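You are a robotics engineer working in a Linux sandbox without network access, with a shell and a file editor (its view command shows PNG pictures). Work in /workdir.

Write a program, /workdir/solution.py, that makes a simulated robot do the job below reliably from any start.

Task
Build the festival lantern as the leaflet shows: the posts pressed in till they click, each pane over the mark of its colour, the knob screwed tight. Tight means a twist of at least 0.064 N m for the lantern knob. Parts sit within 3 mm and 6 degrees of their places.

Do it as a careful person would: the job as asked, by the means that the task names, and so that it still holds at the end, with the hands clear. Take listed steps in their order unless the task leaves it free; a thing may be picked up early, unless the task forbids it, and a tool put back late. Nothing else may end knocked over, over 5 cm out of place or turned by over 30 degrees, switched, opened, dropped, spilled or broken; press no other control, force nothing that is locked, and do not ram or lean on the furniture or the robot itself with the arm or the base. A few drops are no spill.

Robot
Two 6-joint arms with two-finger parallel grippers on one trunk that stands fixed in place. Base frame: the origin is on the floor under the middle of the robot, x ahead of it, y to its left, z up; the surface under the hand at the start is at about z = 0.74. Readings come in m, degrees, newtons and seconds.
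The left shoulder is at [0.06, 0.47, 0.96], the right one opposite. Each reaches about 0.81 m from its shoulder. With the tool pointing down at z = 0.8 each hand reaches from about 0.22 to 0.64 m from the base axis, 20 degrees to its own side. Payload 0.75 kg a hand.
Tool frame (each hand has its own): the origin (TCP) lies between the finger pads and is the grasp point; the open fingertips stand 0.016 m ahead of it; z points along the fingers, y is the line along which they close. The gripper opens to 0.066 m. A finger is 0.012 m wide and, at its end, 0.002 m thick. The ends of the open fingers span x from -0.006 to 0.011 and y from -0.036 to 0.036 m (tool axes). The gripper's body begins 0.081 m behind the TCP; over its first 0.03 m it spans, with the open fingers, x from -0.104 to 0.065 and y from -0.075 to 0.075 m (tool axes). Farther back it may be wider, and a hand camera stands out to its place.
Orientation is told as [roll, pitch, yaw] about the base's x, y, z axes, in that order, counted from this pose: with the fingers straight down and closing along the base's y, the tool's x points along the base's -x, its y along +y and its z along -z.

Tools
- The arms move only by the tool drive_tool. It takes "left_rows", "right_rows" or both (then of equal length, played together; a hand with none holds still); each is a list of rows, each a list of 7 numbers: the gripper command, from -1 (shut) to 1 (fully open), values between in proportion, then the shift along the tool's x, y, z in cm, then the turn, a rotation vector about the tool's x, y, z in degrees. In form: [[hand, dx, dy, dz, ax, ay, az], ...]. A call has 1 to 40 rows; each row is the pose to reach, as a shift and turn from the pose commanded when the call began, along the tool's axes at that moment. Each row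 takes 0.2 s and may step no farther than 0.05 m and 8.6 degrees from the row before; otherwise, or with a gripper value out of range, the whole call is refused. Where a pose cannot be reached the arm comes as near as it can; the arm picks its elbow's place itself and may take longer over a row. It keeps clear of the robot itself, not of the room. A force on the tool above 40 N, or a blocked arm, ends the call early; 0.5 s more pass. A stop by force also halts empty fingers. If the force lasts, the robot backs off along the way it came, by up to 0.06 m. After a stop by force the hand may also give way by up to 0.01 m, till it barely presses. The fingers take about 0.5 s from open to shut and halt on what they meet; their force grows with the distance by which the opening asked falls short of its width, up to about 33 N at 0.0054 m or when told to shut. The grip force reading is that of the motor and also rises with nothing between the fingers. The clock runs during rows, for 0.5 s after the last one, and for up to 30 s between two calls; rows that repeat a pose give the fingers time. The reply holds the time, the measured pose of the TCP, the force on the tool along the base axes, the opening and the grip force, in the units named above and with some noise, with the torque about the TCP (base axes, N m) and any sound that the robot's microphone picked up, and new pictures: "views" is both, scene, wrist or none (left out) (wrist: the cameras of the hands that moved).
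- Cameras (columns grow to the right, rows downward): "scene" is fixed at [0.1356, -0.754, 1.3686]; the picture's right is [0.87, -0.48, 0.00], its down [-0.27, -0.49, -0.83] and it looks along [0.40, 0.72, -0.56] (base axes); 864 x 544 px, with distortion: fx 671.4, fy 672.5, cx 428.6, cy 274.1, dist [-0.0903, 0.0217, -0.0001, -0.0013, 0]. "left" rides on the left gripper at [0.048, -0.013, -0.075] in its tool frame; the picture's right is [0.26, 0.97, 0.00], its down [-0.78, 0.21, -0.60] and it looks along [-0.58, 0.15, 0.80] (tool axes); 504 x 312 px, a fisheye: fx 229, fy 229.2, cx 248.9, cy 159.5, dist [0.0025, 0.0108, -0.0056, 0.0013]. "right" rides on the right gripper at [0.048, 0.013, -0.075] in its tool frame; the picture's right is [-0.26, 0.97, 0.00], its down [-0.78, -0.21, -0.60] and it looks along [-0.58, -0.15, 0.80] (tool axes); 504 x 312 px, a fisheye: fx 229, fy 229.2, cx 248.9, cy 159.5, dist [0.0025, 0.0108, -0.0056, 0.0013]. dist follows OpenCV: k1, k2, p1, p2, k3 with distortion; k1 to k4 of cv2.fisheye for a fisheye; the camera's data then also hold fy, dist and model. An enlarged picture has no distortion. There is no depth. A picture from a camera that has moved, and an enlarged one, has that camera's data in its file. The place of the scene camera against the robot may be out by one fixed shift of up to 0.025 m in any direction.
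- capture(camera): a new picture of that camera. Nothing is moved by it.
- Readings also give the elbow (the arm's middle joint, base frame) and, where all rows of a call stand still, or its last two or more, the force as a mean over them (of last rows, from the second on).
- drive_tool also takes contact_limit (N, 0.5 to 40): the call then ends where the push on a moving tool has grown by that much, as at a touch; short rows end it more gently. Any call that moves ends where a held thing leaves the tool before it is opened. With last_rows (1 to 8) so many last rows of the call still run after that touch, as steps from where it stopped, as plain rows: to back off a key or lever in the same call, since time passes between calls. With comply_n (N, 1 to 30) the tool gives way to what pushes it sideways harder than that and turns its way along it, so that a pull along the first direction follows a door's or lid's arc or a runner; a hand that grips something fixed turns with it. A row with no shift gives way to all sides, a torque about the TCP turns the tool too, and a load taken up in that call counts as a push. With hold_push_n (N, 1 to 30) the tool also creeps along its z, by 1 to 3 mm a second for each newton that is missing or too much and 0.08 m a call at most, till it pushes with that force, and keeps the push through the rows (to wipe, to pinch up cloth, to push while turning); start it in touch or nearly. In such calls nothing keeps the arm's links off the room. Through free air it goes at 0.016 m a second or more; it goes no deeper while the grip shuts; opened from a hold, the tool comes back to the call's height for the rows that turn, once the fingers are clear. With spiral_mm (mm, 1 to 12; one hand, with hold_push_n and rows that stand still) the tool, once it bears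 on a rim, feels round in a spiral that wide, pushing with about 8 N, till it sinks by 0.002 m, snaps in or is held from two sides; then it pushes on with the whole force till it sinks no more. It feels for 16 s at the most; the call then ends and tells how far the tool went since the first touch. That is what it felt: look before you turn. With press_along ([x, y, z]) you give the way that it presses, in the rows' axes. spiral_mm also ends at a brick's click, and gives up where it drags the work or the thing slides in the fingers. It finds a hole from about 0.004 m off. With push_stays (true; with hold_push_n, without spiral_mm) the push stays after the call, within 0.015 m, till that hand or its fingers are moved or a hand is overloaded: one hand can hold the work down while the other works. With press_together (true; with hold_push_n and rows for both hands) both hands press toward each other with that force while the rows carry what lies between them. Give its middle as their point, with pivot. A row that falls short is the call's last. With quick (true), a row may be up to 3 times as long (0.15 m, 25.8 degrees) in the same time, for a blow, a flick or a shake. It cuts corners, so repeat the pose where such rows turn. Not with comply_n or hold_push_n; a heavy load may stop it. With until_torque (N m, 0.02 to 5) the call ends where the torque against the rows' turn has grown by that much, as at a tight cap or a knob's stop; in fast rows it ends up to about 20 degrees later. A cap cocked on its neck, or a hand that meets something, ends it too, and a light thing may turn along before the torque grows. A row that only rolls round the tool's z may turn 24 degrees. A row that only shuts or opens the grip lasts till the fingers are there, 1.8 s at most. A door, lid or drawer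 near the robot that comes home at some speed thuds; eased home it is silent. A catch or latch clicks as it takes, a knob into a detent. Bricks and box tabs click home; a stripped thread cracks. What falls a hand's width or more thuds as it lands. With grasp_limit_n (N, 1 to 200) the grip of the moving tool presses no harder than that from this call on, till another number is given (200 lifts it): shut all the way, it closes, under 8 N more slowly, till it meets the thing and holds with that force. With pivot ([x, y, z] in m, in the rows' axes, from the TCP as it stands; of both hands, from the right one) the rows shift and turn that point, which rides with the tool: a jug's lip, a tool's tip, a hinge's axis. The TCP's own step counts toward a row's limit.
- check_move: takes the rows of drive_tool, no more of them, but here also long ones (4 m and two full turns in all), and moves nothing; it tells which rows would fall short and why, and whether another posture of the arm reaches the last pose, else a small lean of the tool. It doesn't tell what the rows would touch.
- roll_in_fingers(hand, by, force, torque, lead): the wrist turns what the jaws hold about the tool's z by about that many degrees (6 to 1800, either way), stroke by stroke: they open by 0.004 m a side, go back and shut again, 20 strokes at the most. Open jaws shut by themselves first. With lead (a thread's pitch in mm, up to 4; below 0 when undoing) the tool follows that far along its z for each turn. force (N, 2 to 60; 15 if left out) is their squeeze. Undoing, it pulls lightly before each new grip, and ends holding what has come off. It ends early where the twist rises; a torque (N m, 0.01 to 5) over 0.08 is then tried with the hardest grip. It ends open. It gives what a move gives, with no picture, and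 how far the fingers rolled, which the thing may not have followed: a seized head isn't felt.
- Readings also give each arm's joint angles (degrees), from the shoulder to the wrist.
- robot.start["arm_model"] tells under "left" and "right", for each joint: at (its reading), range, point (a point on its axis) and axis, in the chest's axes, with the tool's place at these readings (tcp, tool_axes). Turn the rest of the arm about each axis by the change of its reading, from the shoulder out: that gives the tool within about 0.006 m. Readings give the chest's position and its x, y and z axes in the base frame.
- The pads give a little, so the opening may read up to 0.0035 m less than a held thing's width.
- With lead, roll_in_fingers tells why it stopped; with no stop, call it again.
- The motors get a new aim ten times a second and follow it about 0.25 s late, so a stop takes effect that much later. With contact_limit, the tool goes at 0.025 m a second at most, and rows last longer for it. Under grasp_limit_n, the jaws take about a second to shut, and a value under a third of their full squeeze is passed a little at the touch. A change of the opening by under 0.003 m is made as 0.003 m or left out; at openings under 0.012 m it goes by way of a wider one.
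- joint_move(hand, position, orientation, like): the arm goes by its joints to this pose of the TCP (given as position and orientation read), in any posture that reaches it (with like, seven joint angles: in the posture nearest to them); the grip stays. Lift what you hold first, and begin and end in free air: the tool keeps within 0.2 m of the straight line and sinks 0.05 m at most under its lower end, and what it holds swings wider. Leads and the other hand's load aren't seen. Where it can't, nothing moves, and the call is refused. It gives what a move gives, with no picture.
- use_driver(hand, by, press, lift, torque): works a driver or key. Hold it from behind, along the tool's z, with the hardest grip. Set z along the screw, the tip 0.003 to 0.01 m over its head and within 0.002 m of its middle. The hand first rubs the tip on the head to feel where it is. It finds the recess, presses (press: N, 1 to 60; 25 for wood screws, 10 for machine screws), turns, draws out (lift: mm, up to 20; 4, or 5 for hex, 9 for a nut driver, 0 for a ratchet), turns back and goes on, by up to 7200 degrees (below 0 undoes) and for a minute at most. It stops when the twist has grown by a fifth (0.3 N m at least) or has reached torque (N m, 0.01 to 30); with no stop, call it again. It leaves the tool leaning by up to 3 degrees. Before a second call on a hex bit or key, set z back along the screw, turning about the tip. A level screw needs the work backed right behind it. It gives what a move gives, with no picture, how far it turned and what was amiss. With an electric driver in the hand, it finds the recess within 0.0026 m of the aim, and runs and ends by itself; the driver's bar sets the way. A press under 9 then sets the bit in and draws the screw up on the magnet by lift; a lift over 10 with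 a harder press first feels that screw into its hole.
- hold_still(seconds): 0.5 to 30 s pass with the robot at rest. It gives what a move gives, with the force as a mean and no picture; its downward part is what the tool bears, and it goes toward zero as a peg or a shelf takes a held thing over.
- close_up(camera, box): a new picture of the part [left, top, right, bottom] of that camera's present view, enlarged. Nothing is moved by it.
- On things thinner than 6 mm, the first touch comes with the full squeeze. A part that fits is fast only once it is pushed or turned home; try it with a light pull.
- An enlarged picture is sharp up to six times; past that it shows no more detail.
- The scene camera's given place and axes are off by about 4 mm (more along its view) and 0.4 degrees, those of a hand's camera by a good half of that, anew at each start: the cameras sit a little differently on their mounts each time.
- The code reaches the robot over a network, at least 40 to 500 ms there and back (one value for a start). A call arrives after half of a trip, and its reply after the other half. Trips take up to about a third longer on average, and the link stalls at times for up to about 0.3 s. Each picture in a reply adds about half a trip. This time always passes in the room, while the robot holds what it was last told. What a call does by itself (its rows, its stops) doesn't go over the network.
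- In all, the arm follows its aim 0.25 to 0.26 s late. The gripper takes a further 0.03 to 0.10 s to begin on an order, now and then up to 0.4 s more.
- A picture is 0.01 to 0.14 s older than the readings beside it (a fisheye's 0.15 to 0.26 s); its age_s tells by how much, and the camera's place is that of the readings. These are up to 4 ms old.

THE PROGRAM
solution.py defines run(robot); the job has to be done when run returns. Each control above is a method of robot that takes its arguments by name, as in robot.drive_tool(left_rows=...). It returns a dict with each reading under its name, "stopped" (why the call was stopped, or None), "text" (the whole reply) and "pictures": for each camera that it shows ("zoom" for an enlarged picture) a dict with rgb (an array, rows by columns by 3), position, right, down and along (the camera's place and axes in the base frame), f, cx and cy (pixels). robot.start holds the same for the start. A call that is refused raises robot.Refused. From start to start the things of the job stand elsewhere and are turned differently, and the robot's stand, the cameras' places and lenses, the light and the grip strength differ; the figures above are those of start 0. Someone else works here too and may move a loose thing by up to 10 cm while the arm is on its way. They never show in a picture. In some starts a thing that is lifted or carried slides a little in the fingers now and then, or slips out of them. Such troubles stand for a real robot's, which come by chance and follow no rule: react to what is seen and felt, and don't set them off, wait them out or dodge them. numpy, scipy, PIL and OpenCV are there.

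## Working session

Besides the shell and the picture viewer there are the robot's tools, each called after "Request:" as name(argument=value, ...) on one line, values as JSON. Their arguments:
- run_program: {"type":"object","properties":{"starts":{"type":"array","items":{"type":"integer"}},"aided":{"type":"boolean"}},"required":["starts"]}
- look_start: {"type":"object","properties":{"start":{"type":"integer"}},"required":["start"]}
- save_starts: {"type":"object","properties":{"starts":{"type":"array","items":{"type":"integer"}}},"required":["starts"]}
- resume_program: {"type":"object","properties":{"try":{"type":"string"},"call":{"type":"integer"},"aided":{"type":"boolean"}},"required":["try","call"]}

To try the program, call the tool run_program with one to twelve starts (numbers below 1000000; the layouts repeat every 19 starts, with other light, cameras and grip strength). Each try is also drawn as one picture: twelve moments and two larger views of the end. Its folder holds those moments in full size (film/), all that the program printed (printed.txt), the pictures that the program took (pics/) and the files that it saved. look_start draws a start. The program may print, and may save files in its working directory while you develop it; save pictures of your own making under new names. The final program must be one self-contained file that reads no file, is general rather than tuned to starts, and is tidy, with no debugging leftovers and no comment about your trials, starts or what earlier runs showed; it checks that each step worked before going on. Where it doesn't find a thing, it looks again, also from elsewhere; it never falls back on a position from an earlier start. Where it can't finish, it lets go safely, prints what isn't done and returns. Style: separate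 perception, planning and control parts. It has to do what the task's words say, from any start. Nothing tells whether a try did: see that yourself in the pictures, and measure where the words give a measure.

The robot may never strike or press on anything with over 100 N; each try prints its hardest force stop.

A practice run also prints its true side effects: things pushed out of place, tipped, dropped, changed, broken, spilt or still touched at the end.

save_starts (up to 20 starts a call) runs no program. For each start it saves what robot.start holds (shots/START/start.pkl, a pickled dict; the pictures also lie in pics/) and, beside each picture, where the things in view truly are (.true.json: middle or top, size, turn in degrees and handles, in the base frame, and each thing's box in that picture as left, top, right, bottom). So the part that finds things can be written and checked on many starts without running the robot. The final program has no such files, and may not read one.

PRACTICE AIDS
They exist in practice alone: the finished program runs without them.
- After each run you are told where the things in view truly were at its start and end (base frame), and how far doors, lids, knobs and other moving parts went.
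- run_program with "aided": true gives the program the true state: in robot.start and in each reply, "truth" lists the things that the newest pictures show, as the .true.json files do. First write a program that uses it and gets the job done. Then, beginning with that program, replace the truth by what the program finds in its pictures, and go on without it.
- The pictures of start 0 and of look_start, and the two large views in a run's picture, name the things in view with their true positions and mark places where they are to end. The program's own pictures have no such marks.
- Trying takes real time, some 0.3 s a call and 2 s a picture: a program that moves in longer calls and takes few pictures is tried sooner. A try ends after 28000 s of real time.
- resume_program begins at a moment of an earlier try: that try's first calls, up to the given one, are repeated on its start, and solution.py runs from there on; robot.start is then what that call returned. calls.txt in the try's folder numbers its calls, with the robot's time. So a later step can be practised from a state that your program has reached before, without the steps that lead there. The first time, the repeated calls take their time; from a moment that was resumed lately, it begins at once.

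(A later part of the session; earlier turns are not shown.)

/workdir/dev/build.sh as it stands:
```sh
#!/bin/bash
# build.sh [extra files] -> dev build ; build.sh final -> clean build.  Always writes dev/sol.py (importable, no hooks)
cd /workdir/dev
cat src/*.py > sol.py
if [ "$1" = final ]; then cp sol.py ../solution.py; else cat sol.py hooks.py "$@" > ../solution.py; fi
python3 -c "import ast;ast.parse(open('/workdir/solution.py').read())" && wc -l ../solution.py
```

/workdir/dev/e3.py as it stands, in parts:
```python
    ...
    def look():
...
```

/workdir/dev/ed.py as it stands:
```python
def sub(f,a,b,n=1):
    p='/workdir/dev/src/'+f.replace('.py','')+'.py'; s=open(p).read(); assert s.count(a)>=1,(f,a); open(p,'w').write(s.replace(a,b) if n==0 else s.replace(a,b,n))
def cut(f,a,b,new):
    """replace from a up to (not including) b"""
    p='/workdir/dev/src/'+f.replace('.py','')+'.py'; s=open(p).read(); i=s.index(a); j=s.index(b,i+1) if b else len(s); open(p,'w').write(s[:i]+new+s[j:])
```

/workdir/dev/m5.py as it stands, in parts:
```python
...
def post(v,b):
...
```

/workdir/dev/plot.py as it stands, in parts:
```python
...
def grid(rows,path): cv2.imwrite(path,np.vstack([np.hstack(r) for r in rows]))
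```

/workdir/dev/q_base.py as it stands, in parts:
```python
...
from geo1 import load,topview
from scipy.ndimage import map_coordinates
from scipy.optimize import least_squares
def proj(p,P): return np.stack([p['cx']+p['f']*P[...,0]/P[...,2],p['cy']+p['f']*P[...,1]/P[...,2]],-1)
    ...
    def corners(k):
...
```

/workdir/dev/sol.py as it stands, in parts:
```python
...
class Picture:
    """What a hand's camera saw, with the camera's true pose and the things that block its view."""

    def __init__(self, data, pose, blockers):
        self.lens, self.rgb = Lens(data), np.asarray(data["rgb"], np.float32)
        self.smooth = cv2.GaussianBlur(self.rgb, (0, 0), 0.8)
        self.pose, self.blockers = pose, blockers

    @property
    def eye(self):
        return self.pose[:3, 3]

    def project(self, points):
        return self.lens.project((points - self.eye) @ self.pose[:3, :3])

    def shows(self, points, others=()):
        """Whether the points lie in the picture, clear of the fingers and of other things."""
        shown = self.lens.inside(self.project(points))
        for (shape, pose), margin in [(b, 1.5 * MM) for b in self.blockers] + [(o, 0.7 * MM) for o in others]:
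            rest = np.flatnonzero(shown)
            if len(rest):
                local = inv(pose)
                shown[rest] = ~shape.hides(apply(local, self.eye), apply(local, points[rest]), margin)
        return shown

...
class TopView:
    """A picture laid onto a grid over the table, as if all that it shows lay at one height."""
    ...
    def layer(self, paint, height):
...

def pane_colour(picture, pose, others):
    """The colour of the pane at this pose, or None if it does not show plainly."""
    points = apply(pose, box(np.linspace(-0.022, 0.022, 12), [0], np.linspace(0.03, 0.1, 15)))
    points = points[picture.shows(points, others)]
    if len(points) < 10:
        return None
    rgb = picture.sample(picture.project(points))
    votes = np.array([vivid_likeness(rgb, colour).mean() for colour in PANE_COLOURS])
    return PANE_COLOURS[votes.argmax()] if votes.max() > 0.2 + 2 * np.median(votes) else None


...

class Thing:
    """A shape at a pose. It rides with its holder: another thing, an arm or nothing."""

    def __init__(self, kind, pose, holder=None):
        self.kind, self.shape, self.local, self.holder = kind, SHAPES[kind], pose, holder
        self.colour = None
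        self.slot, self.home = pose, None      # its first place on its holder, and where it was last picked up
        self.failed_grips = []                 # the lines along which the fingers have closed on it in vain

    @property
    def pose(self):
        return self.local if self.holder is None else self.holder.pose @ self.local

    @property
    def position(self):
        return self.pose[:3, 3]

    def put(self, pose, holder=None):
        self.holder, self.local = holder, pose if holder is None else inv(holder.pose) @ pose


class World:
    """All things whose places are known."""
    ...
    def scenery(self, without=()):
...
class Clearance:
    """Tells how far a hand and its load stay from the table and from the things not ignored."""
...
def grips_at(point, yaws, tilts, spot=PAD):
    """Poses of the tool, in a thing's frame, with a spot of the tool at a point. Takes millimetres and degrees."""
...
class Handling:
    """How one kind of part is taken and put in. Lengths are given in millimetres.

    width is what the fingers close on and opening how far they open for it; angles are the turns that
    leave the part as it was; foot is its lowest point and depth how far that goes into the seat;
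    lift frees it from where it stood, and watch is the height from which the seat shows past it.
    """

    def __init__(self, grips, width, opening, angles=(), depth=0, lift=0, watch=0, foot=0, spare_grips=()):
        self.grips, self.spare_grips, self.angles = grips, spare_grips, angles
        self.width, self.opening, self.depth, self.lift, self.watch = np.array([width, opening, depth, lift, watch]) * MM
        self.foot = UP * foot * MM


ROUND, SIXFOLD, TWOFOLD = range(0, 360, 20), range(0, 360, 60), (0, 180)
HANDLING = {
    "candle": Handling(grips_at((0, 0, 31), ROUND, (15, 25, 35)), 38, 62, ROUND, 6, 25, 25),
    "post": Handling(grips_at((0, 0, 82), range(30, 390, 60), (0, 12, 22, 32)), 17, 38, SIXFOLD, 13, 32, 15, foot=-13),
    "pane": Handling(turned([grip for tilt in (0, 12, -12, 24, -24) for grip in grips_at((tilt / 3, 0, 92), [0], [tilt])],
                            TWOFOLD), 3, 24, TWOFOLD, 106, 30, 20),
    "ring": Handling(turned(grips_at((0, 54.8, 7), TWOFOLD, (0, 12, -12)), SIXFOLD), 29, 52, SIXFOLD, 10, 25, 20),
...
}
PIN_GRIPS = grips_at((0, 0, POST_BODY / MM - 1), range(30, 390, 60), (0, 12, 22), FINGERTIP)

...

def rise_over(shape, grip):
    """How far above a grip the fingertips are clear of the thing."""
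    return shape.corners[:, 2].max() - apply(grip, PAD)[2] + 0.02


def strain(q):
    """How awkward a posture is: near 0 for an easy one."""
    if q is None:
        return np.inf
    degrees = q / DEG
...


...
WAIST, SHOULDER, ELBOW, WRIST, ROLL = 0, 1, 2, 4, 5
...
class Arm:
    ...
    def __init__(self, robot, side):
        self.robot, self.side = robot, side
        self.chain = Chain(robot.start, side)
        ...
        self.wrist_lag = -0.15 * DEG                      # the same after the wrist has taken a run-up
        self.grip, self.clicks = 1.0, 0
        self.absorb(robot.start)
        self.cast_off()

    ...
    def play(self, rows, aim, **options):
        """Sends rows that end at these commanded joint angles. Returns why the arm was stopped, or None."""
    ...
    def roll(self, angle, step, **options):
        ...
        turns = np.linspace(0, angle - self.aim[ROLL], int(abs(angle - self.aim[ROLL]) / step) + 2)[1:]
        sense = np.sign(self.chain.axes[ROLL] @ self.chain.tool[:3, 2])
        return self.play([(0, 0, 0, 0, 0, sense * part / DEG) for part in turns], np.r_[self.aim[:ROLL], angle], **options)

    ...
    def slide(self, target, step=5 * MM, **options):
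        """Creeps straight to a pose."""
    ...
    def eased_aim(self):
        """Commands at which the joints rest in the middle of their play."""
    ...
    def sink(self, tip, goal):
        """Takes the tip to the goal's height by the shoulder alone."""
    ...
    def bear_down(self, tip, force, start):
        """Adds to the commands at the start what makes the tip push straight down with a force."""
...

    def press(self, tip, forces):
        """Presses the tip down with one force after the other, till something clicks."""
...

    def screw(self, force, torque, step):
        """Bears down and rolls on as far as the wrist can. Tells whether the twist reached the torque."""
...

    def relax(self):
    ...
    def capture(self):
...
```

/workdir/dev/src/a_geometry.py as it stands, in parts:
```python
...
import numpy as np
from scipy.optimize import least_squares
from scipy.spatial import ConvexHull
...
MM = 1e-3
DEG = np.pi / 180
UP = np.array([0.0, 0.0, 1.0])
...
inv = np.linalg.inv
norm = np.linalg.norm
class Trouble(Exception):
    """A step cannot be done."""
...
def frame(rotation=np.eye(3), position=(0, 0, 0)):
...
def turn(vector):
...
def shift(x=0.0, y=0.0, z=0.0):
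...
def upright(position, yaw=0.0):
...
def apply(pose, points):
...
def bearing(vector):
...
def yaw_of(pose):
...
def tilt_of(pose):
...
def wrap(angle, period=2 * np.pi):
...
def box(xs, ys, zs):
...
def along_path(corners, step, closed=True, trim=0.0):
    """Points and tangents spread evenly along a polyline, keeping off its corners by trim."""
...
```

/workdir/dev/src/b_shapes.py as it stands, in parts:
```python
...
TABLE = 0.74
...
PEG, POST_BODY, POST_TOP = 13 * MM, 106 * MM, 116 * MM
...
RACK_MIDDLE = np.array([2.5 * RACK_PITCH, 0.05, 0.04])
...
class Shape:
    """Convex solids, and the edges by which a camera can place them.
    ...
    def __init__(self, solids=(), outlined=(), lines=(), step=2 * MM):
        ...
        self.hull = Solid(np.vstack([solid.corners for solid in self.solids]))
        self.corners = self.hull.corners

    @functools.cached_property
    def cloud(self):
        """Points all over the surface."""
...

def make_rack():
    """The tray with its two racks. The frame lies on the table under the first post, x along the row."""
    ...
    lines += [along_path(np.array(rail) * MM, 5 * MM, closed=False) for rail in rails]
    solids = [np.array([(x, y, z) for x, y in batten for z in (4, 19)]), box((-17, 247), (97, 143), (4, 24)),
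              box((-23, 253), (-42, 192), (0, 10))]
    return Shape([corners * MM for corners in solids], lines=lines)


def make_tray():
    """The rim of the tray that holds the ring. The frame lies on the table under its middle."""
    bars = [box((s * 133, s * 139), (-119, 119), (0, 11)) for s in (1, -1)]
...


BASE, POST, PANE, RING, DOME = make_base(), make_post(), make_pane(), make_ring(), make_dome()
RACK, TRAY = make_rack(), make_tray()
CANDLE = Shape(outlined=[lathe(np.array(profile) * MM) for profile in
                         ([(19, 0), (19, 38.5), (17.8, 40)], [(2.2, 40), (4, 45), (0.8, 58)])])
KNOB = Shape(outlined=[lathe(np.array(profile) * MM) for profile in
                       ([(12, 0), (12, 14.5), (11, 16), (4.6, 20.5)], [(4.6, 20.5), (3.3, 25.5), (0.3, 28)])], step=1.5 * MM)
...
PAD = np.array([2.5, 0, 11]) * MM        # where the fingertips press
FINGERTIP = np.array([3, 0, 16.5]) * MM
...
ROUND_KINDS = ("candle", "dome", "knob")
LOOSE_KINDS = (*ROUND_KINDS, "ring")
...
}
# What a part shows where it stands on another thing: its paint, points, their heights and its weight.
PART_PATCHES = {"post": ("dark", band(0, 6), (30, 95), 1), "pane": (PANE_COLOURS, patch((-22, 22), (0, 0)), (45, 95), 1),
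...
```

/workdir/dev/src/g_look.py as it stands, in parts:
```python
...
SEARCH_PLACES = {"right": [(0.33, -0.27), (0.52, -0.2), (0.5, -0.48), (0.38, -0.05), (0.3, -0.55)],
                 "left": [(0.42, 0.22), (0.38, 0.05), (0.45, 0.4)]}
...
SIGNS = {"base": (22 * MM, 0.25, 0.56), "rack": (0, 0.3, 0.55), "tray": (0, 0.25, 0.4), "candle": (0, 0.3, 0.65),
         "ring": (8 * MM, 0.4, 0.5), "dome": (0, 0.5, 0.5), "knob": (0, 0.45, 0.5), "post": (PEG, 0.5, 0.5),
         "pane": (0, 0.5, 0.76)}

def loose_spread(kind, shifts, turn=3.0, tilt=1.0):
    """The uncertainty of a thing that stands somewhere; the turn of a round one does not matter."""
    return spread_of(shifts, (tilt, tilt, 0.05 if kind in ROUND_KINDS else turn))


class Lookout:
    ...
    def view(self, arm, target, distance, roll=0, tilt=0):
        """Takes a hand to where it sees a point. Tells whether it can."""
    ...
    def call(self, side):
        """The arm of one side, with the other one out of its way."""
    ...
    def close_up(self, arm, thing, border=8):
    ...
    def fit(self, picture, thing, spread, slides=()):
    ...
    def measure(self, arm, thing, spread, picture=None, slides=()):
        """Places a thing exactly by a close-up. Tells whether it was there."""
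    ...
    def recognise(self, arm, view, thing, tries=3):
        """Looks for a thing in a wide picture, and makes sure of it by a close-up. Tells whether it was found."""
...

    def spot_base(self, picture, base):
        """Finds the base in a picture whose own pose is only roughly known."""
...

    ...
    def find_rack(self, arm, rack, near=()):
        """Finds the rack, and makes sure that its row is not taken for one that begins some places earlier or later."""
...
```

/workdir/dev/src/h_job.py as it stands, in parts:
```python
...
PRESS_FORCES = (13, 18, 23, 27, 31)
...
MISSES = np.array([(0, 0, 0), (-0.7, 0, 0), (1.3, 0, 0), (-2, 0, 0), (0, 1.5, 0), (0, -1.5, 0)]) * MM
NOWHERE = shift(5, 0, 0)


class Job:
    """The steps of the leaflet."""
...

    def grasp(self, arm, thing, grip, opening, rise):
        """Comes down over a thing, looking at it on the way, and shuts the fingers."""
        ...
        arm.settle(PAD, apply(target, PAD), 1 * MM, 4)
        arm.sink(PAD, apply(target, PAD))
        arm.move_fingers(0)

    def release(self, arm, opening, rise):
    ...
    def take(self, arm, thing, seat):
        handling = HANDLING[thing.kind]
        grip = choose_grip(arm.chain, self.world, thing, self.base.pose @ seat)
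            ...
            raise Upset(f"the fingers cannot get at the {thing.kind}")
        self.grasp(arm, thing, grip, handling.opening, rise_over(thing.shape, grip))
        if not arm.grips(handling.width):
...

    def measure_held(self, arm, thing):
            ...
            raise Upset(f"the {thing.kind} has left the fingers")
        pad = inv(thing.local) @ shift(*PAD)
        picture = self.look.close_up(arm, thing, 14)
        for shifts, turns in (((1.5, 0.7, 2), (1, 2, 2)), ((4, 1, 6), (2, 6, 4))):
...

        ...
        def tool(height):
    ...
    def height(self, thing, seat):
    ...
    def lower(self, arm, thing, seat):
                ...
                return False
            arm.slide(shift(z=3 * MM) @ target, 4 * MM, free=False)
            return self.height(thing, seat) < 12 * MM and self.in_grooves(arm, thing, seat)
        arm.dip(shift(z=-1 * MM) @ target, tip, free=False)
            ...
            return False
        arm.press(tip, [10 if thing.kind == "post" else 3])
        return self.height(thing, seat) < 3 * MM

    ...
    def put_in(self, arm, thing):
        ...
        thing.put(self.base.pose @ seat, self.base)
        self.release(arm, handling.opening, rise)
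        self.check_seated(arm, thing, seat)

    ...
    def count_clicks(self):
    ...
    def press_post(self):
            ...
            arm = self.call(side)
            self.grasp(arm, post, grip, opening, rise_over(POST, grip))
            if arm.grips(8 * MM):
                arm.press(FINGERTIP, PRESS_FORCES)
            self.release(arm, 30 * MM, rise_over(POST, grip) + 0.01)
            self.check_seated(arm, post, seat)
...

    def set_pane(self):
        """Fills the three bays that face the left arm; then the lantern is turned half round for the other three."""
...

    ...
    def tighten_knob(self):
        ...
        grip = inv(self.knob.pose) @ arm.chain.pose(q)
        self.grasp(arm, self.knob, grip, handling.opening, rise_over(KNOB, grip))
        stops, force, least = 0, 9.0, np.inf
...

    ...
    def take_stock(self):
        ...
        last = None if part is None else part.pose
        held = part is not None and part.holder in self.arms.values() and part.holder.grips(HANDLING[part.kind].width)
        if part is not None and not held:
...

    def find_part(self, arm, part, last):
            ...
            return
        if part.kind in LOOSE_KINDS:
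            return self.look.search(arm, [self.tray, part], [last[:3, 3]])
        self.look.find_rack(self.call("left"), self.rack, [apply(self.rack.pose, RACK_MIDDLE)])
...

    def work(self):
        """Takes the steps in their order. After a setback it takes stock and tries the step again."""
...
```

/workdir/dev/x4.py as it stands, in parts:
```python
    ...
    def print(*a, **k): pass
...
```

```bash
cd /workdir/dev && python3 m33.py 027 | cut -c1-75; python3 m35.py 027_start127; awk '$3==">"&&($4=="press_post"||$4=="set_post"){print $1,$4}' ../runs/027_start127/trace.txt | tr '\n' ' '
```

```text
027_start126 +0>+0  +0>+0  +0>+1  -1>+1  +0>+0  +0>+0 max tilt 0
027_start127 -1>+5  +0>+0  -1>-1  +0>+2  -1>+0  +0>+0 max tilt 0
027_start128 +0>+0  +0>+0  +0>+0  +0>-1  +0>-2  -1>-2 max tilt 0
027_start129 +0>+0  +0>+0  +0>+1  -1>+1  +0>+2  +0>+0 max tilt 0
027_start130 +0>+0  -1>+0  -1>+0  +0>-1  +0>+0  +0>+0 max tilt 0
027_start131 +0>+0  -1>-1  +0>+1  +0>+0  -1>+0  +0>+0 max tilt 0
027_start132 +0>+0  +0>-1  +0>+0  +0>+0  -1>+0  +0>+0 max tilt 0
027_start133 -1>-1  +0>-1  -1>+1  +0>-2  +1>+0  +0>+0 max tilt 0
027_start135 +0>-1  +0>+0  +0>+0  +0>-1  +0>+0  +0>+0 max tilt 0
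027_start136 +0>+0  +0>+0  +1>+3  +0>+0  +0>-1  +0>+0 max tilt 0
027_start138 +0>+0  +0>-2  +0>-1  +0>-1  +0>+2  +0>-2 max tilt 0
027_start140 -1>+0  -1>+2  +0>-1  +0>+1  +0>+0  +0>+0 max tilt 0
027_start127 snaps [136, 162, 199, 241, 266, 296]
  p4 127:+2 141:+5
  p0 233:+3 246:+2 392:+3 405:+2 425:+3 474:+2
95 set_post 127 press_post 141 set_post 167 press_post 167 set_post 191 press_post 204 set_post 233 press_post 246 set_post 271 press_post 271 set_post 301 press_post 
```

```bash
cd /workdir/dev && cp -r src src_027 && sed -n '/^def tool_rotation/,/^def camera_pose/p' src/d_chain.py && sed -n '/^class Solid/,/def silhouette/p' src/a_geometry.py && grep -n "HANDLING\[\|rise_over" src/*.py | cut -c1-60 | wc -l && python3 - <<'E'
from ed import *
import re
# ---- shapes
sub('b_shapes','''box((-17, 247), (97, 143), (4, 24)),
              box((-23, 253), (-42, 192), (0, 10))]
    return Shape([corners * MM for corners in solids], lines=lines)
''','''box((-17, 247), (97, 143), (4, 24))]
    return Shape([corners * MM for corners in solids] + tray_solids((-23, 253), (-42, 192)), lines=lines)
''')
sub('b_shapes','''def make_rack():''','''def tray_solids(xs, ys):
    """The floor and the four sides of a tray that spans these millimetres."""
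    sides = [box((x, x + 6 * s), ys, (0, 11)) for x, s in zip(xs, (1, -1))]
    sides += [box(xs, (y, y + 6 * s), (0, 11)) for y, s in zip(ys, (1, -1))]
    return [corners * MM for corners in sides + [box(xs, ys, (0, 1))]]


def make_rack():''')
cut('b_shapes','''    """The rim of the tray that holds''','''

BASE, POST''','''    """The tray that holds the ring. The frame lies on the table under its middle."""
    rim = np.array([(139, 119, 11), (-139, 119, 11), (-139, -119, 11), (139, -119, 11)]) * MM
    return Shape(tray_solids((-139, 139), (-119, 119)), lines=[along_path(rim, 6 * MM, trim=20 * MM)])
''')
sub('b_shapes','''    return [corners * MM for corners in sides + [box(xs, ys, (0, 1))]]''','''    return [corners * MM for corners in sides]''')
sub('b_shapes','"""The floor and the four sides of a tray','"""The four sides of a tray')
sub('b_shapes','tray_solids','tray_sides',0)
sub('b_shapes','''        self.corners = self.hull.corners

''','''        self.corners = self.hull.corners
        self.middle = (self.corners.min(0) + self.corners.max(0)) / 2

''')
sub('b_shapes','''# What a part shows where it stands''','''FALLEN_PAINT = {"post": ("dark", "wood"), "candle": "wax", "knob": "brass", "dome": "red"}
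# What a part shows where it stands''')
# ---- vision
sub('a_geometry','from scipy.optimize','from scipy.ndimage import map_coordinates\nfrom scipy.optimize')
sub('c_vision','''def pane_colour(''','''def spot_fallen(views, shape, paint):
    """Yields the likeliest poses of a thing that may lie or lean in any way, by its paint in several views."""
    cell, random = TopView.CELL * np.array([1, 1, 2]), np.random.default_rng(0)
    volume = np.mean([np.dstack([view.layer(paint, cell[2] * k) for k in range(20)]) for view in views], axis=0)
    cells = np.indices(volume.shape).reshape(3, -1).T * cell + views[0].grid[0, 0]
    section = box(np.arange(-0.06, 0.06, 3 * MM), [0], np.arange(-0.08, 0.08, 6 * MM))
    outside = ((section + shape.middle) @ shape.hull.planes[:, :3].T + shape.hull.planes[:, 3]).max(1)
    inner, outer = (random.permutation(section[chosen])[:40] for chosen in (outside < 0, abs(outside - 6 * MM) < 3 * MM))

    def scores(places, rotations):
        body, halo = (places[:, None] + points @ rotations.transpose(0, 2, 1) for points in (inner, outer))
        paints = [map_coordinates(volume, ((points - cells[0]) / cell).T, order=1, mode="nearest").mean(0)
                  for points in (body, halo)]
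        lowest = body[..., 2].min(1) - TABLE
        return paints[0] - paints[1] - 8 * np.maximum(abs(lowest - 0.018) - 0.018, 0)

    for _ in range(3):
        odds = volume.ravel().astype(float) ** 6 + 1e-12
        places = random.choice(cells, 30000, p=odds / odds.sum())
        angles = random.normal((0, 80, 0), (360, 25, 20), (len(places), 3))
        rotations = Rotation.from_euler("ZXZ", angles, degrees=True).as_matrix()
        for size in np.geomspace(1, 0.1, 9):
            best = np.argsort(-scores(places, rotations))[:200].repeat(20)
            steps = random.normal(0, size, (len(best), 6)) * (np.arange(len(best)) % 20 > 0)[:, None]
            places = places[best] + steps[:, :3] * 5 * MM
            rotations = rotations[best] @ Rotation.from_rotvec(steps[:, 3:] * 8 * DEG).as_matrix()
        if scores(places[:1], rotations[:1])[0] < 0.15:
            return
        yield frame(rotations[0], places[0]) @ shift(*-shape.middle)
        volume[(norm(cells - places[0], axis=1) < 0.035).reshape(volume.shape)] = 0


def pane_colour(''')
# ---- planning
sub('e_world','''        self.colour = None
''','''        self.colour, self.fallen = None, False
''')
sub('e_world','''    def put(self, pose, holder=None):''','''    @property
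    def middle(self):
        return apply(self.pose, self.shape.middle)

    @property
    def handling(self):
        return (FALLEN_HANDLING if self.fallen else HANDLING)[self.kind]

    def put(self, pose, holder=None):''')
sub('e_world','''PIN_GRIPS =''','''# A part that lies is taken aslant, so that the hand is aslant the other way when the part stands again.
ASLANT, TIP = (35, 45, 55, -35, -45, -55), np.array([3, 0, 14]) * MM
FALLEN_HANDLING = {
    "candle": Handling(grips_at((0, 0, 24), ROUND, ASLANT), 38, 62, ROUND, 6, 40, 25),
    "post": Handling([grip for z in (86, 66) for grip in grips_at((0, 0, z), range(0, 360, 30), ASLANT, TIP)],
                     18.5, 32, SIXFOLD, 13, 40, 15, foot=-13),
    "pane": Handling([grip for z in (94, 82) for tilt in ASLANT
                      for grip in grips_at((0, 0, z), (90, 270), [tilt], np.array([3 + 6 * np.sign(tilt), 0, 18]) * MM)],
                     51, 64, TWOFOLD, 106, 40, 20, dig=5),
    "dome": Handling(grips_at((0, 0, 48), ROUND, ASLANT), 23, 44, ROUND, 6, 40, 25),
    "knob": Handling(grips_at((0, 0, 8), ROUND, ASLANT, TIP), 24, 40, ROUND, 5, 40, 42),
}
PIN_GRIPS =''')
sub('e_world','''    lift frees it from where it stood, and watch is the height from which the seat shows past it.
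''','''    lift frees it from where it stood, and watch is the height from which the seat shows past it;
    dig is how far the fingertips feel on for the ground before they shut.
''')
sub('e_world','foot=0, spare_grips=()):','foot=0, dig=0, spare_grips=()):')
sub('e_world','self.foot = UP * foot * MM','self.foot, self.dig = UP * foot * MM, dig * MM')
cut('e_world','def rise_over','def strain(','''def rise_over(thing, grip):
    """How far above a grip the fingertips are clear of the thing."""
    return apply(thing.pose, thing.shape.corners)[:, 2].max() - apply(thing.pose @ grip, PAD)[2] + 0.02


''')
for f in ('e_world','h_job'):
    p='src/%s.py'%f; s=open(p).read()
    s=s.replace('rise_over(thing.shape,','rise_over(thing,').replace('rise_over(POST,','rise_over(post,').replace('rise_over(KNOB,','rise_over(self.knob,').replace('HANDLING[thing.kind]','thing.handling').replace('HANDLING[part.kind]','part.handling')
    open(p,'w').write(s)
# ---- looking
sub('g_look','''    def spot_base(self''','''    def recognise_fallen(self, arm, thing, guess):
        """Makes sure of a fallen part by two close-ups, whichever end or side it lies with. Tells whether it is there."""
        about = shift(*thing.shape.middle)
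        ways = [about @ frame(turn((0, flip * DEG, 0)) @ turn(UP * spin * DEG)) @ inv(about)
                for flip in ((0,) if thing.kind == "pane" else (0, 180)) for spin in ((0, 30) if thing.kind == "post" else (0,))]
        thing.put(guess)
        for roll, size in ((30, 4), (-30, 2)):
            if not self.view(arm, thing.middle, 0.2, roll):
                return False
            picture, pose, fits = self.close_up(arm, thing, 14), thing.pose, []
            for way in ways:
                thing.put(pose @ way)
                fits.append(self.fit(picture, thing, loose_spread(thing.kind, size, 2 * size, 1.5 * size, about)))
            best = max(fits, key=lambda fit: fit.share)
            thing.put(best.pose)
            if best.share < 0.8 * SIGNS[thing.kind][2]:
                return False
        thing.fallen = tilt_of(thing.pose) > 20 * DEG
        return best.share > SIGNS[thing.kind][2]

    def search_lost(self, arm, part, near):
        """Looks at one place after the other, each from three sides, for a part that may stand, lie or lean."""
        for place in [*near, *SEARCH_PLACES[arm.side]]:
            place, views = np.array([*place[:2], TABLE]), []
            for roll, tilt in ((0, 10), (70, 0), (-70, 0)):
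                if self.view(arm, place, 0.3, roll, tilt):
                    views.append(TopView(arm.capture(), place[:2] + [[-0.17], [0.17]], self.world.scenery([part])))
                    if part.kind in LOOSE_KINDS and self.recognise(arm, views[-1], part):
                        return
            if len(views) > 1 and part.kind in FALLEN_HANDLING:
                for guess in spot_fallen(views, part.shape, part.colour or FALLEN_PAINT[part.kind]):
                    if self.recognise_fallen(arm, part, guess):
                        return
                part.put(NOWHERE)
        raise Trouble(f"cannot find the {part.kind}")

    def spot_base(self''')
sub('g_look','''def loose_spread(kind, shifts, turn=3.0, tilt=1.0):''','''def loose_spread(kind, shifts, turn=3.0, tilt=1.0, about=np.eye(4)):''')
sub('g_look','0.05 if kind in ROUND_KINDS else turn))','0.05 if kind in ROUND_KINDS else turn), about)')
sub('h_job','NOWHERE = shift(5, 0, 0)\n','')
sub('e_world','class Thing:','NOWHERE = shift(5, 0, 0)\n\n\nclass Thing:')
# ---- job
sub('h_job','''    def grasp(self, arm, thing, grip, opening, rise):''','''    def grasp(self, arm, thing, grip, opening, rise, dig=0.0):''')
sub('h_job','''        arm.sink(PAD, apply(target, PAD))
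''','''        arm.sink(PAD, apply(target, PAD) - UP * dig)
''')
sub('h_job','self.grasp(arm, thing, grip, handling.opening, rise_over(thing, grip))','self.grasp(arm, thing, grip, handling.opening, rise_over(thing, grip), handling.dig)')
sub('h_job','''        pad = inv(thing.local) @ shift(*PAD)
''','''        if thing.fallen and thing.kind == "post" and arm.opening < 17.6 * MM:
            thing.local = thing.local @ upright((0, 0, 0), wrap(bearing(thing.local[1, :3]), 60 * DEG))
        pad = inv(thing.local) @ shift(*PAD)
''')
sub('h_job','''            arm.slide(shift(z=3 * MM) @ target, 4 * MM, free=False)
            return self.height(thing, seat) < 12 * MM and''','''            # Fingers on the pane's edges have to stop above the posts.
            stop = POST_TOP + 12 * MM - apply(inv(thing.local), FINGERTIP)[2] if thing.fallen else 3 * MM
            arm.slide(shift(z=stop) @ target, 4 * MM, free=False)
            return self.height(thing, seat) < stop + 9 * MM and''')
sub('h_job','''        self.release(arm, handling.opening, rise)
        self.check_seated''','''        thing.fallen = False
        self.release(arm, handling.opening, rise)
        self.check_seated''')
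sub('h_job','''                arm.press(FINGERTIP, PRESS_FORCES)
''','''                self.press_home(arm, post, seat)
''')
sub('h_job','''    def set_pane(self):''','''    def press_home(self, arm, post, seat):
        """Presses ever harder till the post clicks. Its peg has play, so the wrist turns back any twist on the way."""
        start = arm.eased_aim()
        for force in PRESS_FORCES:
            twisted = wrap(yaw_of(post.local) - yaw_of(seat))
            if abs(twisted) > 1.2 * DEG:
                start[ROLL] += twisted * arm.roll_sense
            arm.bear_down(FINGERTIP, force, start)
            if self.count_clicks() > self.clicks:
                break
            if not self.look.measure(arm, post, loose_spread("post", 1.5, 2.5)):
                post.local = seat
        arm.relax()

    def set_pane(self):''')
cut('h_job','''        if part.kind in LOOSE_KINDS:
            return self.look.search''','''    def work(self)''','''        part.fallen = False
        if part.kind not in LOOSE_KINDS:
            arm = self.call("left")
            self.look.find_rack(arm, self.rack, [apply(self.rack.pose, RACK_MIDDLE)])
            part.put(self.rack.pose @ part.slot, self.rack)
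            if self.look.measure(arm, part, loose_spread(part.kind, 1.5)):
                return
            part.put(NOWHERE)
        home = last if part.home is None else part.home
        self.look.search_lost(arm, part, [(home[:3, 3] + last[:3, 3]) / 2, home[:3, 3], last[:3, 3]])

''')
sub('f_arm','''        sense = np.sign(self.chain.axes[ROLL] @ self.chain.tool[:3, 2])
        return self.play([(0, 0, 0, 0, 0, sense * part / DEG) for part in turns], np.r_[self.aim[:ROLL], angle], **options)''','''        rows = [(0, 0, 0, 0, 0, self.roll_sense * part / DEG) for part in turns]
        return self.play(rows, np.r_[self.aim[:ROLL], angle], **options)''')
sub('f_arm','''        self.grip, self.clicks = 1.0, 0
''','''        self.roll_sense = np.sign(self.chain.axes[ROLL] @ self.chain.tool[:3, 2])
        self.grip, self.clicks = 1.0, 0
''')
cut('f_arm','    def press(self, tip, forces):','    def screw(','''    def press(self, tip, force):
        self.bear_down(tip, force, self.eased_aim())
        self.relax()

''')
sub('h_job','arm.press(tip, [10 if thing.kind == "post" else 3])','arm.press(tip, 10 if thing.kind == "post" else 3)')
E
./build.sh; python3 - <<'E'
from lib import *
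# lowest finger corner for the fallen grips of things lying on the table
for kind,h in (('pane',1.5),('post',8.6),('knob',12),('candle',19)):
    H=FALLEN_HANDLING[kind]; w=World(); w.floor=TABLE
    P=frame(turn((np.pi/2,0,0))@turn(UP*(30*DEG if kind=='post' else 0)),(.4,.2,TABLE+h*MM)); c=Clearance(w,(H.width,H.opening))
    print(kind,[(i,round(c(P@g)*1e3,1),round(tilt_of(P@g)/DEG)) for i,g in enumerate(H.grips) if c(P@g)>0][:14])
E
```

```text
def tool_rotation(yaw, tilt=0.0, lean=0.0):
    """Fingers down and turned by yaw; tilt swings them away from the camera, lean to the side."""
    return turn(UP * yaw) @ turn([0, -tilt, 0]) @ turn([lean, 0, 0]) @ FINGERS_DOWN


def camera_pose(picture):
class Solid:
    """A convex body, given by its corners."""

    def __init__(self, corners):
        hull = ConvexHull(corners)
        self.corners = np.asarray(corners)[hull.vertices]
        self.planes = np.unique(hull.equations.round(6), axis=0)
        self.triangles = np.asarray(corners)[hull.simplices]
        self.middle = self.corners.mean(0)

    def surface(self, step):
        points = [self.corners]
        for a, b, c in self.triangles:
            count = int(max(norm(a - b), norm(b - c), norm(c - a)) / step) + 1
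            i, j = np.triu_indices(count + 1)
            points.append(a + np.outer(i / count, b - a) + np.outer(1 - j / count, c - a))
        return np.vstack(points)

    def distance(self, points):
        """How far the points lie outside; a lower bound, and negative inside."""
        return (points @ self.planes[:, :3].T + self.planes[:, 3]).max(-1)

    def hides(self, eye, points, margin):
        """Whether the body, grown by the margin, lies between the eye and the points."""
        at_eye = self.planes[:, :3] @ eye + self.planes[:, 3] - margin
        slope = (points - eye) @ self.planes[:, :3].T
        slope = np.where(np.abs(slope) < 1e-12, 1e-12, slope)
        crossing = -at_eye / slope
        enter = np.where(slope < 0, crossing, 0).max(1)
        leave = np.where(slope > 0, crossing, 1).min(1)
        return np.maximum(enter, 0) < np.minimum(leave, 1)

    def silhouette(self, eye, step):
26
2413 ../solution.py
pane []
post [(20, np.float64(2.9), 135), (32, np.float64(3.3), 145), (38, np.float64(2.8), 125), (50, np.float64(2.9), 135), (62, np.float64(3.3), 145), (92, np.float64(2.9), 135), (104, np.float64(3.3), 145), (110, np.float64(2.8), 125), (122, np.float64(2.9), 135), (134, np.float64(3.3), 145)]
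knob [(31, np.float64(2.1), 134), (32, np.float64(2.1), 134), (49, np.float64(2.8), 144), (50, np.float64(2.8), 144), (58, np.float64(2.3), 124), (59, np.float64(2.3), 124), (76, np.float64(2.4), 134), (77, np.float64(2.4), 134), (94, np.float64(2.8), 144), (95, np.float64(2.8), 144)]
candle [(31, np.float64(5.8), 134), (32, np.float64(5.8), 134), (49, np.float64(5.7), 144), (50, np.float64(5.7), 144), (58, np.float64(5.3), 124), (59, np.float64(5.3), 124), (76, np.float64(5.1), 134), (77, np.float64(5.1), 134), (94, np.float64(5.1), 144), (95, np.float64(5.1), 144)]
```

```bash
cd /workdir && wc -l dev/src/* && ls runs 2>/dev/null | tail -5; ls
```

```text
   172 dev/src/a_geometry.py
   274 dev/src/b_shapes.py
   346 dev/src/c_vision.py
   184 dev/src/d_chain.py
   346 dev/src/e_world.py
   250 dev/src/f_arm.py
   230 dev/src/g_look.py
   483 dev/src/h_job.py
  2285 total
027_start133
027_start135
027_start136
027_start138
027_start140
dev
pics
runs
shots
solution.py
start0
tmp
```

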